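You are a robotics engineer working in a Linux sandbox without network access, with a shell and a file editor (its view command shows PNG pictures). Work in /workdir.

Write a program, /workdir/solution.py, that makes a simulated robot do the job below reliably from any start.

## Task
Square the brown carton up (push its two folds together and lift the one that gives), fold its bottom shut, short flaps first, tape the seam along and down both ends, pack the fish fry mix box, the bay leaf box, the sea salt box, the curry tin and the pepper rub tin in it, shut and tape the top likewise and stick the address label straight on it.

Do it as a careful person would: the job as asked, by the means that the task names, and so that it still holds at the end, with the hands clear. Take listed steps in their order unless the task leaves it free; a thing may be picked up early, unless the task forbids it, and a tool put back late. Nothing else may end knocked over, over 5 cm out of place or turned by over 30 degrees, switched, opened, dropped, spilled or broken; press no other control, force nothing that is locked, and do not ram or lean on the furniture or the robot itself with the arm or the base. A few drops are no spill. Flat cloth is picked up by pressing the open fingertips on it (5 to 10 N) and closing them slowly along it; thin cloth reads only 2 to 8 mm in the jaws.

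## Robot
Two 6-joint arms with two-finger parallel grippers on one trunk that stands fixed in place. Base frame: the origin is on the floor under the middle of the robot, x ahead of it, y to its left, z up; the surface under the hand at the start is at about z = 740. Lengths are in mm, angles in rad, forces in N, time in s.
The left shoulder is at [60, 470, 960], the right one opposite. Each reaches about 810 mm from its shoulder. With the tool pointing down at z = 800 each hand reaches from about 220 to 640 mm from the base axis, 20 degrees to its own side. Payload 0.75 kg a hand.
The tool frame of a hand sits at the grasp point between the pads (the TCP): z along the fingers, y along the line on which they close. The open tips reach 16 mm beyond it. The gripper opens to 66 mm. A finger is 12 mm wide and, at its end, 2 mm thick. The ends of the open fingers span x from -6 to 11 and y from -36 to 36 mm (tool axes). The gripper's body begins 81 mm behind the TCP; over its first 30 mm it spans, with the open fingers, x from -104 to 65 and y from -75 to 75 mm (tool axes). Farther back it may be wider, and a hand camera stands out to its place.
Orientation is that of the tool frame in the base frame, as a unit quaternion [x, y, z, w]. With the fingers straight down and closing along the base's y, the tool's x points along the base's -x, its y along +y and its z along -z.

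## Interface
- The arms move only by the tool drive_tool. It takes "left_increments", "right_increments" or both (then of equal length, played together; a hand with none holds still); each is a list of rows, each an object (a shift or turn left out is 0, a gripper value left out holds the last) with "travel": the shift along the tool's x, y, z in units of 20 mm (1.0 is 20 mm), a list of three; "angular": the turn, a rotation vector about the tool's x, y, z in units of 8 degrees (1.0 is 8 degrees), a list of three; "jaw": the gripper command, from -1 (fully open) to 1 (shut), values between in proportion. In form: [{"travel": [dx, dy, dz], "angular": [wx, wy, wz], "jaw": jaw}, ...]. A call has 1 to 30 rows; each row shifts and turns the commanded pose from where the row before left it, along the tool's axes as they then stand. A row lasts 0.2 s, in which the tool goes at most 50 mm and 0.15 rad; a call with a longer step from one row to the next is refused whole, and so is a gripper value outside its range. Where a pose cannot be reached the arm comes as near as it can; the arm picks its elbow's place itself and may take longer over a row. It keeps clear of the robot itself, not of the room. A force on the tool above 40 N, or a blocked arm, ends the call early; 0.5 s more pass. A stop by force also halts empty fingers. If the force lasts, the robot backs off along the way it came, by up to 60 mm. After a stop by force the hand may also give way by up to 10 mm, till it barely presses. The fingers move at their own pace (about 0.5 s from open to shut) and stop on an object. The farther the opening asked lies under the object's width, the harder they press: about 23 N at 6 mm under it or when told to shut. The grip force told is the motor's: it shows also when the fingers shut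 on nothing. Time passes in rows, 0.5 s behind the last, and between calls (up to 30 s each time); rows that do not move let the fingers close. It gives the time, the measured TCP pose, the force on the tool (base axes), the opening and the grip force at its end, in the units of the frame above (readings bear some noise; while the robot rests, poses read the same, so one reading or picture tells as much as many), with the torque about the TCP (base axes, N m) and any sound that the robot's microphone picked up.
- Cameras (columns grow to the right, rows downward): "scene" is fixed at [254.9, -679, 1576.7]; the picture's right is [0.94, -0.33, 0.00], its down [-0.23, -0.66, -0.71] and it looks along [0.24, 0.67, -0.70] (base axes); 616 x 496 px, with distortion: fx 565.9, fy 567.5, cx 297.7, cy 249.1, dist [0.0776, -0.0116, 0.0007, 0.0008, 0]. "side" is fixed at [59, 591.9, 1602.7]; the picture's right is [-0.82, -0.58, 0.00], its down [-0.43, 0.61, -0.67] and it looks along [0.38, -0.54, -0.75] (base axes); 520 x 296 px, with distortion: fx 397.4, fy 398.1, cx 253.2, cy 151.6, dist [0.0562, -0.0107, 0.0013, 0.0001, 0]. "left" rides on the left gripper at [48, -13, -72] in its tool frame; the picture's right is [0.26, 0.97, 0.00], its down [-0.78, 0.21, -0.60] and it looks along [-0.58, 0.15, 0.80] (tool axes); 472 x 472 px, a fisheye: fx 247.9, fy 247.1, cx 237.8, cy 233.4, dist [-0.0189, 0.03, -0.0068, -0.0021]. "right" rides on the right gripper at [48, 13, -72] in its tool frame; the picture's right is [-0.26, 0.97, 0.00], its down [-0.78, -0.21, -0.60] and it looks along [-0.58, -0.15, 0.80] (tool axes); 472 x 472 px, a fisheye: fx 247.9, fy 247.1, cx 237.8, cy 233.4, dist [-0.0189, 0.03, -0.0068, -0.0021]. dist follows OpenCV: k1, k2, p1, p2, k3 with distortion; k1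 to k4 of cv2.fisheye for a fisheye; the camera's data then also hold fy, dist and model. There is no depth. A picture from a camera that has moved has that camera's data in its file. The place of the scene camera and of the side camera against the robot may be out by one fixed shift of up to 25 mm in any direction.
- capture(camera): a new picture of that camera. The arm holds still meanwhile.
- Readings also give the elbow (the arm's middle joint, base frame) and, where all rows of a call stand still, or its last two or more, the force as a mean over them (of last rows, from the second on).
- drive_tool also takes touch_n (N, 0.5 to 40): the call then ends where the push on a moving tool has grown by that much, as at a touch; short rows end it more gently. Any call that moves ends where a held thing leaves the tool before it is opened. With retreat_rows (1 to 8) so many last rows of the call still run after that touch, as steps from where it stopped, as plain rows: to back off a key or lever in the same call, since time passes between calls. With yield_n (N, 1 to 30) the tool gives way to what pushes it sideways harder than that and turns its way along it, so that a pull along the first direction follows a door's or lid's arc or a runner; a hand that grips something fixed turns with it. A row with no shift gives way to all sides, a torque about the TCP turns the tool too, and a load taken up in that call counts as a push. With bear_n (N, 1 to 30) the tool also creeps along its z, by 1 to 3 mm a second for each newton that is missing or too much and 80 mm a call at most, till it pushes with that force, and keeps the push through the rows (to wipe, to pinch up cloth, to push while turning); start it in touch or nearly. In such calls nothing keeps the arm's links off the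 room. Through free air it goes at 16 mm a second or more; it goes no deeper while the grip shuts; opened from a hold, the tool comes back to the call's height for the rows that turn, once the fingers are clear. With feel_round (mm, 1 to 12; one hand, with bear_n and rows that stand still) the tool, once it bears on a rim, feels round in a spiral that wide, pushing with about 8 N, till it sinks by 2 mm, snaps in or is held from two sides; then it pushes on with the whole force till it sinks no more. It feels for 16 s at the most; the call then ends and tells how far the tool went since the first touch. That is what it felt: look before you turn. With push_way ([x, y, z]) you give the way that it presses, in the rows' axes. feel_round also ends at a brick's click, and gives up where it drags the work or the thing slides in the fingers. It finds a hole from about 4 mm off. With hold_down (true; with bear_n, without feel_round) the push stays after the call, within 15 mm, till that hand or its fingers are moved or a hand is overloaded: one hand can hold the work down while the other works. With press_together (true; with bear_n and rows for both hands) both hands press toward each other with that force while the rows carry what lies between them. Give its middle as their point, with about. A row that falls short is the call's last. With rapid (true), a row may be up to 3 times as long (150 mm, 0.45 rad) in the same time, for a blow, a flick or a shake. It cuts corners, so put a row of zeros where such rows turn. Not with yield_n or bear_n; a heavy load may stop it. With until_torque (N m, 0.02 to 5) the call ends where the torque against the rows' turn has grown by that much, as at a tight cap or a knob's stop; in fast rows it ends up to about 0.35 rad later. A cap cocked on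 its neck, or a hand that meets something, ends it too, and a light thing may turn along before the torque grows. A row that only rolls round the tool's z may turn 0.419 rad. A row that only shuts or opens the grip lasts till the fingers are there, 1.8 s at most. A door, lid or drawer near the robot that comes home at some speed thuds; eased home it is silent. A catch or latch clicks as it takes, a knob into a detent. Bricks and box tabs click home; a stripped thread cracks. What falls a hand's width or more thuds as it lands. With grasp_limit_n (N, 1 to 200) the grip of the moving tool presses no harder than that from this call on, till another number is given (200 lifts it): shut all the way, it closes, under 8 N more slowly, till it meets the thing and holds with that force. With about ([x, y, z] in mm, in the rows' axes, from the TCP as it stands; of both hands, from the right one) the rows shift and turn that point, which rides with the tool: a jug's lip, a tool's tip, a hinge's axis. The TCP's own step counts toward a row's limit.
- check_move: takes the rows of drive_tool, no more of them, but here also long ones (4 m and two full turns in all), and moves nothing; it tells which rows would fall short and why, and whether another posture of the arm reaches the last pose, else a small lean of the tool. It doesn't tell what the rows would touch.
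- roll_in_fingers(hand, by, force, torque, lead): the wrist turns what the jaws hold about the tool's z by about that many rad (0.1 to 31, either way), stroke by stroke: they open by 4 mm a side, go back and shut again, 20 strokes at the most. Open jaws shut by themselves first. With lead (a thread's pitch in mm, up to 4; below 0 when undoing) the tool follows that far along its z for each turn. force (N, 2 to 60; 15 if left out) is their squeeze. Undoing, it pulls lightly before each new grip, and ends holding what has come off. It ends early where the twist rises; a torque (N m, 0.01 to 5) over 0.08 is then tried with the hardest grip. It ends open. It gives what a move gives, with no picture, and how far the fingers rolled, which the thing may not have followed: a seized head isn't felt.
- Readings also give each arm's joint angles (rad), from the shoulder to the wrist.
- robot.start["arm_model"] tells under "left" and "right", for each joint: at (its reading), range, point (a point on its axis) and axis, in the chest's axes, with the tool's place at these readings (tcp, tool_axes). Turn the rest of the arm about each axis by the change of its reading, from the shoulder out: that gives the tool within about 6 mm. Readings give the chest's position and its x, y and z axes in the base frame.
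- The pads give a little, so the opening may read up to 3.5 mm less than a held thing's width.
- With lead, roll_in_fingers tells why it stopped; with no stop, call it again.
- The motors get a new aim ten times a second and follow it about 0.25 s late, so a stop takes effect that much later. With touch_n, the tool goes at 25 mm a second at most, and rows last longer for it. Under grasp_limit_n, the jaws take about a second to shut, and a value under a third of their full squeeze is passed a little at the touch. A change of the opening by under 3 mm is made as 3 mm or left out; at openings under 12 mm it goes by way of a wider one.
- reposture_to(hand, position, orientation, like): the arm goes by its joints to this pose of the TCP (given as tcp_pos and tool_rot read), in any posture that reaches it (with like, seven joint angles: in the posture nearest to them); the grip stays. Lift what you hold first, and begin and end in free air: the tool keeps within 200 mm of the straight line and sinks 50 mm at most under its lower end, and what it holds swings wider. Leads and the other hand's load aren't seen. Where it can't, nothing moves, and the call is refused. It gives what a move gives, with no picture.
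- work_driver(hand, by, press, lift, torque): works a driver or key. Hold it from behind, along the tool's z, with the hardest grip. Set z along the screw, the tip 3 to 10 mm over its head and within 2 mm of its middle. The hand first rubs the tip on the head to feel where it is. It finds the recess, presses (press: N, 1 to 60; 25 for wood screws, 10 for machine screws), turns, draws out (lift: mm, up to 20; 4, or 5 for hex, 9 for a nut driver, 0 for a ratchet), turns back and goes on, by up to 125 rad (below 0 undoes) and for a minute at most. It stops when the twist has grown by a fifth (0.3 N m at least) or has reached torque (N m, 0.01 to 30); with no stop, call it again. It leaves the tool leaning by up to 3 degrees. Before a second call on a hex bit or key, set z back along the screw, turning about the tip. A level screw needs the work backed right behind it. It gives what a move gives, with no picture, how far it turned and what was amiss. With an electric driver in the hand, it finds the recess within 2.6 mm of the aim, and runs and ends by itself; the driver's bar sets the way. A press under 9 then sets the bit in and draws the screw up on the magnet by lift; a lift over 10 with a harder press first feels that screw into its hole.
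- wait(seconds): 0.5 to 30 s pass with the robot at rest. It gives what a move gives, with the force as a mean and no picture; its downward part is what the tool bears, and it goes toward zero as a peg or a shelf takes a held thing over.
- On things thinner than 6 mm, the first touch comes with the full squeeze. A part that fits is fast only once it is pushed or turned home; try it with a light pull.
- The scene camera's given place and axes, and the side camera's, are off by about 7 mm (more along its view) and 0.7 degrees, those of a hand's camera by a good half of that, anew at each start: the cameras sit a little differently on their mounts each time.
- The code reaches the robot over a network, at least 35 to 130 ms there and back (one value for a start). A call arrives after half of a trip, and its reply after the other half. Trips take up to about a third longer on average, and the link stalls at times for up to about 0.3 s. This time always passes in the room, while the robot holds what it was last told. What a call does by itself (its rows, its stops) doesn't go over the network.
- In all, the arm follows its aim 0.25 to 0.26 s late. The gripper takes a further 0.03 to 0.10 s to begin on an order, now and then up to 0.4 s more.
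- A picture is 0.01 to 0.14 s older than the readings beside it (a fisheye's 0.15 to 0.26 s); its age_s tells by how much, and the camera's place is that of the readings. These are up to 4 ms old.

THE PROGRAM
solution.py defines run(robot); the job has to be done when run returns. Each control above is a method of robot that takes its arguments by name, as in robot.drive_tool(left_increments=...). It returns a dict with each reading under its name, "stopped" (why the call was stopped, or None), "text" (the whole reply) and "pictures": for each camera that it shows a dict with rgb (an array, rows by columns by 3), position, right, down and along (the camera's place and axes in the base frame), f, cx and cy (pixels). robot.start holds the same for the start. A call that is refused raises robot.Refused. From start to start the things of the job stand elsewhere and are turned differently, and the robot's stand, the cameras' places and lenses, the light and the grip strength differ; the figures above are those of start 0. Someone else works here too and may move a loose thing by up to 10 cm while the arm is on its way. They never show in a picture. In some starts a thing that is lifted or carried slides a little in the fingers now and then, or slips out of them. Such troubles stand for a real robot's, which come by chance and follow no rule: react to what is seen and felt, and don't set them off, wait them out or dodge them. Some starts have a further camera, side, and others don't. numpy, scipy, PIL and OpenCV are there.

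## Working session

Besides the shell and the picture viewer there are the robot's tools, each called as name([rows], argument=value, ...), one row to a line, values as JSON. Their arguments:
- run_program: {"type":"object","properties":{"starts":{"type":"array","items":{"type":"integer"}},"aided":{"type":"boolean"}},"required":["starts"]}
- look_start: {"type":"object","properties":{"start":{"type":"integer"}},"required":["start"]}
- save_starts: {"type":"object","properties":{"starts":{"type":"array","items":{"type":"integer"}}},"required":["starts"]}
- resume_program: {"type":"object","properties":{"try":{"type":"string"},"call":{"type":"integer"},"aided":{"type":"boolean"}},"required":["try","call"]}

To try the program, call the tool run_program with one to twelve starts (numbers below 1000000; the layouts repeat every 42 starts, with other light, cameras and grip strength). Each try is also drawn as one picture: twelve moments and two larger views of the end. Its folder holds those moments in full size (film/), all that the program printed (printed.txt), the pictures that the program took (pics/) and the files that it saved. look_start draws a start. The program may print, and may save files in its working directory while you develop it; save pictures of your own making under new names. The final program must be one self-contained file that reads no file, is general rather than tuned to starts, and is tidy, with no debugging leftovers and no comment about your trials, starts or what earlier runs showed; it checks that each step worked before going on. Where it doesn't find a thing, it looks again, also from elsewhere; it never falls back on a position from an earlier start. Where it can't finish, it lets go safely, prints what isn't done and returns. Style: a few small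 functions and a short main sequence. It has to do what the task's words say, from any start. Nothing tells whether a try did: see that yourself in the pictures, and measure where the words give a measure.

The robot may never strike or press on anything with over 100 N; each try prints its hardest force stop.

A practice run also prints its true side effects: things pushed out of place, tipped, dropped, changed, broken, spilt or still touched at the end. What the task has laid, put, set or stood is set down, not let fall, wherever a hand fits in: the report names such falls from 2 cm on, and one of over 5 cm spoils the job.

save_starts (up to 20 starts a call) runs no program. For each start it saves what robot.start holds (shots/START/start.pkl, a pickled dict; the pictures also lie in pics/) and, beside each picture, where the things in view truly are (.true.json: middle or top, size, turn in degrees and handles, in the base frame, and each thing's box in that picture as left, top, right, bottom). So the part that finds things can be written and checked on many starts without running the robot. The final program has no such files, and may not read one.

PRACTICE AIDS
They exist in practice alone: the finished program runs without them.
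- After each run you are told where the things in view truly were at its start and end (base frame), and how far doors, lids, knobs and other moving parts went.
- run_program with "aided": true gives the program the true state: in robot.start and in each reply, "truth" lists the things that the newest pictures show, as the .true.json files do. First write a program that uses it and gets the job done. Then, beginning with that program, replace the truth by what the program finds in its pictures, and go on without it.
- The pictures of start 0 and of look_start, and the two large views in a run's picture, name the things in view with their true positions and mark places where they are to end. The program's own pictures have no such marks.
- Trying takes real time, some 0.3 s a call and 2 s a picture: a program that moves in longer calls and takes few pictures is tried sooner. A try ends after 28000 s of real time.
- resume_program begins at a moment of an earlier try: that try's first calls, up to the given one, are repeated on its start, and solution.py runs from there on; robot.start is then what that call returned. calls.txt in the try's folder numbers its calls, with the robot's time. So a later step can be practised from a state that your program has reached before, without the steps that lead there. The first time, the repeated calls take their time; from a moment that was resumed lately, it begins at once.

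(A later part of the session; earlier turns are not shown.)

```bash
cd /workdir && sed -n 138,210p runs/104_start11/out.txt | cut -c1-200; python3 tools/tape.py 104_start11 735 762
```

```text
534 box (392 -115 143)->(395 -110 140) q[0.63, 0.57, 0.59] err [2 0 0] C [448.4, -42.7, 792.0] -40.0 90 BTF=49 FTF=45 LBF=90 LTF=87 LW=90 RTF=87
538 box (395 -110 140)->(395 -110 140) q[0.62, 0.6, 0.63] err [1 0 0] C [448.4, -42.7, 792.0] -40.0 90 BTF=49 FTF=45 LBF=90 LTF=87 LW=90 RTF=87
   still the box 0.47 0.52 5
548 box (395 -110 140)->(397 -109 139) q[0.67, 0.7, 0.67] err [ 2 -1 -1] C [450.4, -41.7, 792.0] -40.0 90 BBF=90 BTF=90 FBF=90 FTF=90 LBF=90 LTF=90 LW=90
   flaps (90, 90, 90, 90) 0.6
551 tape gun (448 -454 -33)->(445 -454 -33) q[1.16, 1.1, 1.15]
554 tape gun (445 -454 -33)->(444 -455 -33) q[0.99, 0.93, 0.87] err [ 1 -6  0]
563 held tape gun moved [0 0 9] [ 0 -4 -1] [0.56]
566 held tape gun moved [ 1  2 10] [ 0 -5  0] [0.55]
572 held tape gun moved [ 7  5 -1] [-1  1  1] [0.53]
578 held tape gun moved [ 6  1 -6] [-1  3  0] [0.44]
584 held tape gun moved [  1  13 -20] [-1  7  3] [0.53]
590 held tape gun moved [4 7 5] [-3  0  2] [0.51]
624 held tape gun moved [ -5 -26  -2] [ 2  1 -7] [0.46]
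630 held tape gun moved [  7  -6 -11] [-1  2 -2] [0.43]
  [641] heard: snap
662 held tape gun moved [-1  1 10] [ 6 -2  1] [0.53]
Trouble in taping the top: the tape does not stick
666 ! in tape>tape_seam>along_wall C [451.4, -37.7, 792.0] -41.0 90 BTF=90 FBF=90 FTF=90 LBF=90 LTF=90 LW=90 RTF=90
674 tape gun (448 -454 -33)->(449 -453 -42) q[0.87, 0.85, 0.85] err [ 4 -5  0]
677 tape gun (449 -453 -42)->(449 -453 -42) q[0.83, 0.85, 0.86] err [ 5 -5  0]
681 box (397 -109 139)->(396 -104 138) q[0.51, 0.5, 0.52] err [ 2 -1  0] C [451.4, -37.7, 792.0] -41.0 90 BTF=90 FTF=90 LBF=90 LTF=90 LW=90 RTF=90
   still the box 0.34 0.29 4
691 box (396 -104 138)->(401 -100 138) q[0.65, 0.61, 0.65] err [ 2 -1 -1] C [456.4, -33.7, 792.0] -42.0 90 BBF=90 BTF=90 FTF=90 LBF=90 LTF=90 LW=90 RTF=90
   flaps (90, 90, 90, 90) 0.71
694 tape gun (449 -453 -42)->(446 -453 -42) q[1.18, 1.11, 1.15] err [ 2 -6  0]
697 tape gun (446 -453 -42)->(445 -454 -42) q[0.98, 0.96, 0.92] err [ 0 -6  0]
712 held tape gun moved [6 1 9] [-1 -4  0] [0.56]
724 held tape gun moved [ 6  6 -5] [-3  2  2] [0.49]
731 held tape gun moved [ -2  -2 -18] [ 2  6 -1] [0.65]
737 held tape gun moved [-2 -7 -3] [ 2  1 -2] [0.56]
  [755] heard: snap
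Trouble in taping the top: the right arm cannot reach [190. 136. 989.]
762 ! in tape>tape_seam>go>as_read>joints C [455.4, -27.7, 792.0] -42.0 90 BTF=90 FTF=90 LBF=90 LTF=90 LW=90 RTF=90
770 tape gun (449 -453 -42)->(447 -460 -34) q[0.85, 0.85, 0.85] err [ 4 -4  0]
773 tape gun (447 -460 -34)->(447 -460 -34) q[0.85, 0.86, 0.84] err [ 4 -4  0]
777 box (401 -100 138)->(399 -93 138) q[0.48, 0.48, 0.52] err [1 0 0] C [455.4, -27.7, 792.0] -42.0 90 BTF=90 FTF=90 LBF=90 LTF=90 LW=90 RTF=90
781 box (399 -93 138)->(398 -94 138) q[0.51, 0.55, 0.56] err [ 1 -1  0] C [455.4, -27.7, 792.0] -42.0 90 BTF=90 FTF=90 LBF=90 LTF=90 LW=90 RTF=90
   still the box 0.29 0.3 5
791 box (398 -94 138)->(403 -90 137) q[0.69, 0.67, 0.65] err [ 3 -1 -1] C [458.4, -24.7, 792.0] -42.0 90 BBF=90 BTF=90 FTF=90 LBF=90 LTF=90 LW=90 RTF=90
   flaps (90, 90, 90, 90) 0.69
794 tape gun (447 -460 -34)->(444 -460 -34) q[1.14, 1.15, 1.11]
800 tape gun (444 -460 -34)->(444 -461 -34) q[0.97, 1.01, 1.03] err [ 2 -5  0]
815 held tape gun moved [8 2 9] [-2 -4  0] [0.48]
827 held tape gun moved [ 6  7 -5] [-3  2  2] [0.49]
834 held tape gun moved [ -1  -1 -19] [2 7 0] [0.53]
840 held tape gun moved [-3 -9 -4] [ 2  1 -3] [0.61]
860 held tape gun moved [-1 -7 -1] [ 0  1 -2] [0.53]
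866 held tape gun moved [-2 -6  3] [ 1 -2 -2] [0.52]
875 held tape gun moved [ 1 10 -1] [-1  1  3] [0.51]
  [884] heard: snap
Trouble in taping the top: the right arm cannot reach [202. 152. 997.]
891 ! in tape>tape_seam>go>as_read>joints C [459.4, -20.7, 792.0] -43.0 90 BTF=90 FTF=90 LBF=90 LTF=90 LW=90 RTF=90
899 tape gun (447 -460 -34)->(448 -463 -35) q[0.83, 0.82, 0.78] err [ 4 -5  1]
903 box (403 -90 137)->(401 -84 136) q[0.53, 0.54, 0.5] err [2 0 0] C [459.4, -20.7, 792.0] -43.0 90 BTF=90 FTF=90 LBF=90 LTF=90 LW=90 RTF=90
907 box (401 -84 136)->(401 -84 137) q[0.54, 0.56, 0.54] err [ 1 -1  0] C [459.4, -20.7, 792.0] -43.0 90 BTF=90 FTF=90 LBF=90 LTF=90 LW=90 RTF=90
   still the box 0.28 0.31 9
918 box (392 -115 143)->(392 -113 143) q[0.46, 0.47, 0.49] err [ 1 -1  0] C [443.4, -42.7, 792.0] -37.0 90 BTF=90 FTF=90 LBF=90 LTF=90 LW=90 RTF=90
   still the box 0.42 0.33 6
928 box (392 -113 143)->(397 -109 142) q[0.63, 0.68, 0.68] err [ 2 -1  0] C [447.4, -39.7, 792.0] -37.0 90 BBF=90 BTF=90 FTF=90 LBF=90 LTF=90 LW=90 RTF=90
   flaps (90, 90, 90, 90) 0.54
931 tape gun (448 -463 -35)->(445 -464 -36) q[1.13, 1.11, 1.11]
934 tape gun (445 -464 -36)->(444 -465 -36) q[0.99, 0.98, 0.99] err [ 1 -7  0]
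940 held tape gun moved [3 7 4] [ 0 -2  2] [0.6]
948 held tape gun moved [5 2 8] [-1 -4  1] [0.5]
960 held tape gun moved [ 7  5 -6] [-2  3  1] [0.45]
967 held tape gun moved [ -1  -2 -17] [ 0  7 -1] [0.58]
973 held tape gun moved [-1 -7 -2] [ 2  0 -2] [0.62]
993 held tape gun moved [ 8 -3  2] [-2 -2 -1] [0.49]
999 held tape gun moved [ -4 -16   4] [ 1 -1 -5] [0.43]
   silent 0 False 16 -16.0
  [1005] heard: snap
1017 box (397 -109 142)->(394 -103 143) q[0.69, 0.71, 0.69] err [ 1 -1  0] C [444.4, -32.7, 792.0] -37.0 90 BTF=90 FTF=90 LBF=90 LTF=90 LW=90 RTF=90
735 bel [-114   18   59] true [-105   24   66] pitch 92 roll 1 yaw 3 F [2 6 7] sl 0.50 
736 bel [-114    4   83] true [-108    8   88] pitch 91 roll -2 yaw 3 F [-1 -2  0] sl 0.55 
738 bel [-115   -6   60] true [-114    3   65] pitch 90 roll 0 yaw 3 F [2 8 1] sl 0.50 rip
739 bel [-105  -12   60] true [-102    1   66] pitch 90 roll 2 yaw 4 F [-2  3  8] sl 0.49 rip
740 bel [-77 -17  60] true [-74  -3  66] pitch 90 roll 2 yaw 4 F [-4 -6 10] sl 0.46 rip
741 bel [-53 -14  60] true [-51  -2  66] pitch 90 roll 2 yaw 4 F [-4 -6 10] sl 0.46 rip
742 bel [-35 -16  60] true [-34  -3  65] pitch 89 roll 2 yaw 4 F [-3 -5  9] sl 0.45 rip
743 bel [-22  -5  61] true [-23   3  66] pitch 89 roll 2 yaw 3 F [-2  1 -8] sl 0.49 
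744 bel [-21  -5  62] true [-26   5  66] pitch 89 roll 2 yaw 2 F [ 0  0 -8] sl 0.49 
745 bel [-21  -5  62] true [-25   3  67] pitch 90 roll 2 yaw 2 F [-1  0 -8] sl 0.49 
746 bel [-21  -6  63] true [-24   4  68] pitch 90 roll 2 yaw 2 F [-1  1 -7] sl 0.49 
747 bel [-11 -17  60] true [-12  -1  66] pitch 90 roll 2 yaw 2 F [-3 -5 10] sl 0.44 rip
748 bel [  7 -16  60] true [ 5 -1 65] pitch 89 roll 2 yaw 2 F [-3  1  7] sl 0.44 rip
749 bel [ 31 -15  60] true [29  1 66] pitch 89 roll 2 yaw 2 F [-3  5  6] sl 0.45 rip
750 bel [ 50 -17  60] true [46 -1 65] pitch 89 roll 2 yaw 2 F [-3  7  5] sl 0.46 rip
751 bel [ 68 -17  61] true [65  0 65] pitch 89 roll 2 yaw 2 F [-4  6  6] sl 0.48 rip
752 bel [ 89 -20  61] true [88 -4 65] pitch 89 roll 2 yaw 2 F [-3  5  5] sl 0.50 rip
753 bel [110 -22  61] true [107  -4  65] pitch 89 roll 2 yaw 2 F [-4  7  5] sl 0.51 rip
754 bel [117 -11  64] true [114   1  69] pitch 89 roll 2 yaw 2 F [-2  5 -9] sl 0.57 
755 bel [-89  -5 185] true [-91   4 189] pitch 89 roll 1 yaw 2 F [  4  11 -12] sl 0.75 snap
756 bel [-88  -6 184] true [-94   7 189] pitch 89 roll 1 yaw 2 F [  3  11 -11] sl 0.75 
757 bel [-403  304   93] true [-400  312   97] pitch 41 roll 1 yaw 28 F [-3 -8 -3] sl 0.46 
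759 bel [-404  302  -22] true [-405  304  -17] pitch 40 roll -0 yaw 26 F [-1 -2  1] sl 0.57 
760 bel [-422  262  -23] true [-423  261  -24] pitch 3 roll 57 yaw -3 F [ 0 -2  0] sl 0.51 
761 bel [-422  263  -22] true [-422  264  -25] pitch 0 roll 57 yaw -0 F [ 0 -1  1] sl 0.52 
762 bel [-422  269  169] true [-422  264  -24] pitch 0 roll 57 yaw -0 F [ 1  0 -6] sl 0.62 
```

```bash
cd /workdir && cat src/45_flaps.py; cat tools/tape2.py tools/walls.py | head -60
```

```text
# ---------------------------------------------------------------- flaps
# Box frame: origin in the middle between the walls, x along the seam toward the left hand, z up.

def heading(azimuth):
    return np.array([np.cos(azimuth), np.sin(azimuth), 0.0])


def fingertips(p, outward, elevation, normal):
    """Hand, camera up, that comes from `outward` at an elevation and touches a face of that normal at p."""
    T = tool(p, -outward * np.cos(elevation) - Z * np.sin(elevation), np.cross(Z, outward))
    return T @ shift(-np.clip(4 - 40 * (T[:3, 0] @ normal), -3, 11), 0, -16)


def on_short_flap(box, arm, angle):
    out = arm.side * X
    p, normal = on_flap(122 * out + 46.5 * Z, out, angle * DEG, 58)
    return box @ fingertips(p, out, np.interp(angle, [0, 137], [46, 72]) * DEG, normal)


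def on_near_flap(box, arm, angle, force):
    p, normal = on_flap(87 * Y + 50.5 * Z, Y, angle * DEG, 55)
    return arm.pressing(box @ fingertips(p, unit(Y - X), 50 * DEG, normal), -force * box[:3, :3] @ normal)


def on_far_flap(box, arm, angle, force):
    """Open hand whose one fingertip pushes the far flap; when that is shut, the other rests on the near flap."""
    p, normal = on_flap(-87 * Y + 50.5 * Z, -Y, angle * DEG, np.interp(angle, [45, 90], [66, 54]))
    return arm.pressing(box @ tool(p + 80 * X, -X - 1.3 * Z, -Y, (11, 33, 16)), -force * box[:3, :3] @ normal)


def beside_seam(box, arm, force):
    """Shut left hand that holds the box down by its far flap, out of the tape gun's way."""
    T = tool(np.array([30, -68, 52.5]), (-1, 1, -1.5), -X - Y, (11, 0, 16))
    return arm.pressing(box @ T, -force * Z)


def astride(box, arm, opening, x, y, z, roll, down=0.0, slope=24):
    """Open hand at its end of the box: one fingertip at (x, y, z) on the short flap, the other outside a long flap."""
    out = arm.side * X
    T = tool(np.array([arm.side * x, -arm.side * y, z]), -out - Z * np.tan(slope * DEG), np.cross(Z, out))
    return arm.pressing(box @ T @ turn(Z, roll * DEG) @ shift(-4, -1 - opening / 2, -16), -down * Z)


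def prefold(rig, box):
    """Fold the short flaps in once, which breaks their creases and forces the walls square."""
    way = [{arm: shift(z=z) @ on_short_flap(box, arm, -33) for arm in rig.arms} for z in (50, 0)]
    reach_box(rig, box, OPEN, way, {arm: 30 for arm in rig.arms})
    angles = (0, 15, 30, 45, 60, 75, 90, 60, 30, 0)
    rig.move({arm: [on_short_flap(box, arm, angle) for angle in angles] for arm in rig.arms}, 90)
    rig.lift(60, *rig.arms)


def fold_flaps(rig, box):
    """Hold the short flaps down with one finger of each hand while the other finger rolls a long flap over them."""
    def go(arms, opening, *places):
        rig.move({arm: [astride(box, arm, opening, *place) for place in places] for arm in arms}, 80,
                 {arm: opening for arm in arms})

    way = [{arm: astride(box, arm, 66, x, 42, z, 10) for arm in rig.arms} for x, z in ((170, 150), (150, 110))]
    reach_box(rig, box, CREASED, way, {arm: 66 for arm in rig.arms})
    go(rig.arms, 66, (120, 42, 102, 10), (100, 40, 96, 10, 2), (86, 40, 80, 10, 5), (80, 38, 62, 15, 7), (80, 38, 50, 20, 9))
    for arm in rig.right, rig.left:
        go([arm], 66, (82, 35, 50, 45, 10), (84, 33, 50, 75, 11))
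        go([arm], 46, (84, 31, 50, 80, 11), (86, 31, 49, 102, 12), (88, 33, 53, 102, 6), (112, 33, 54, 96, 4, 32),
           (126, 28, 54, 88, 3, 46))
        go([arm], 60, (142, 18, 54, 80, 3, 55), (156, 16, 52, 78, 3, 55), (156, 12, 36, 78, 6, 55), (154, 10, 18, 78, 10, 55))
    go(rig.arms, 60, (156, 14, 45, 78, 0, 55), (180, 26, 100, 78, 0, 45), (190, 42, 160, 84, 0, 35))


def shut_long_flaps(rig, box):
    """Shut the long flaps and leave the left hand holding both down."""
    left, right = rig.arms
    way = [{right: shift(z=z) @ on_near_flap(box, right, 15, 0), left: shift(z=z) @ on_far_flap(box, left, 0, 0)} for z in (75, 0)]
    reach_box(rig, box, FOLDED, way, {right: 0, left: 66})
    rig.move({right: [on_near_flap(box, right, *step) for step in ((30, 0), (50, 2), (70, 5), (90, 10))]}, 80)
    steps = ((25, 1), (45, 6), (60, 6), (75, 7), (90, 10))
    rig.move({left: [on_far_flap(box, left, *step) for step in steps]}, 80)
    rig.lift(100, right)
# per taping: lateral errors of box and gun at some calls
import sys
exec(open('/workdir/tools/lib.py').read())
dev=open('/workdir/src/dev.py').read(); exec(dev[dev.index('def true_box'):dev.index('def keep(rig')])
class B: pass
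for d in sorted(sum([glob.glob('/workdir/runs/'+p+'*') for p in sys.argv[1:]],[])):
    st=pickle.load(open(max(glob.glob(d+'/state_*.pkl'),key=lambda f:int(f.split('_')[-1][:-4])),'rb')); off=st['offset']
    arm=object.__new__(Arm); arm.__dict__.update(st['arms']['right']); S=[{k:v for k,v in s.items() if k!='views'} for s in records(d)]
    rig=B(); rig.robot=B(); rig.right=arm; rows=[]; last=None
    for n,name,r in pickle.load(open(d+'/log.pkl','rb')):
        if name!='drive_tool' or not 17<r['right_opening']<28: continue
        rig.robot.now={t['name']:{k:(np.add(v,off) if k in('centre','pivot','handles','top') and len(v) else v) for k,v in t.items()} for t in r.get('truth',[])}
        arm.update(r); H=[s['found'] for s in S if s['tag']=='held tape gun' and s['n']<=n]; bs=[s for s in S if s['tag']=='box' and s['n']<=n and s['found'] is not None]
        if not H or not bs or 'red tape gun' not in rig.robot.now or 'brown carton' not in rig.robot.now: continue
        box=bs[-1]['found']; H=H[-1]; bel=apply(inv(box)@arm.pose@inv(H),ROLLER)
        if not (abs(bel[0])<145 and abs(bel[1])<25 and 0<bel[2]<68): continue
        Ht=true_hold(rig,H); Bt=true_box(rig,box); w=apply(arm.pose@inv(Ht),ROLLER); G=apply(inv(Bt),w); g=apply(inv(box),w)
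        rows.append((bs[-1]['n'],int(box[2,3]),*bel,g[1]-bel[1],G[1]-g[1],G[1],(yaw_of(Bt)-yaw_of(box))/DEG,'rip' in str(r.get('heard'))))
    rows=np.array(rows)
    for k in np.unique(rows[:,0]) if len(rows) else []:
        R=rows[rows[:,0]==k]; out=''
        for lo,hi in (-150,-120),(-120,-40),(-40,40),(40,116),(116,150):
            m=R[(R[:,2]>lo)&(R[:,2]<=hi)][:6]
            out+=' | %3.0f%3.0f%3.0f =%3.0f'%tuple(m[:,[3,5,6,7]].mean(0)) if len(m) else ' |'+' '*15
        print('%-7s%4d %d'%(d[14:].replace('_start','/'),k,R[0,1]),out,'dyaw %.0f>%.0f'%(R[0,8],R[-1,8]),'rips',int(R[:,9].sum()))
# per taping: believed/true roller z at each heard rip on the walls (S = snap too), with the number of pushes since hovering
import sys
exec(open('/workdir/tools/lib.py').read())
dev=open('/workdir/src/dev.py').read(); exec(dev[dev.index('def true_box'):dev.index('def keep(rig')])
class B: pass
for d in sorted(sum([glob.glob('/workdir/runs/'+p+'*') for p in sys.argv[1:]],[])):
    try: st=pickle.load(open(max(glob.glob(d+'/state_*.pkl'),key=lambda f:int(f.split('_')[-1][:-4])),'rb')); log=pickle.load(open(d+'/log.pkl','rb'))
    except Exception: continue
    off=st['offset']; arm=object.__new__(Arm); arm.__dict__.update(st['arms']['right']); S=[{k:v for k,v in s.items() if k!='views'} for s in records(d)]
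    rig=B(); rig.robot=B(); rig.right=arm; rows={}; k=0; hov=0
    for n,name,r in log:
        if name=='capture': k=0; hov=globals().get('bel',[0,0,0])[2]
        if name!='drive_tool' or not 17<r['right_opening']<28: continue
        k+=1
        rig.robot.now={t['name']:{k:(np.add(v,off) if k in('centre','pivot','handles','top') and len(v) else v) for k,v in t.items()} for t in r.get('truth',[])}
        arm.update(r); H=[s['found'] for s in S if s['tag']=='held tape gun' and s['n']<=n]; bs=[s for s in S if s['tag']=='box' and s['n']<=n and s['found'] is not None]
        if not H or not bs or 'red tape gun' not in rig.robot.now or 'brown carton' not in rig.robot.now: continue
        box=bs[-1]['found']; H=H[-1]; bel=apply(inv(box)@arm.pose@inv(H),ROLLER); h=str(r.get('heard'))
        if 'rip' not in h or abs(bel[0])<100 or bel[2]>56: continue
        G=apply(inv(true_box(rig,box))@arm.pose@inv(true_hold(rig,H)),ROLLER)
        rows.setdefault((bs[-1]['n'],int(box[2,3])),[]).append('%3.0f>%3.0f/%3.0f #%d%s'%(hov,bel[2],G[2],k,'S' if 'snap' in h else ' '))
    for k,v in rows.items(): print('%-7s%4d %s'%(d[14:].replace('_start','/'),k[0],'B' if k[1]>830 else 'T'),' | '.join(v))
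```

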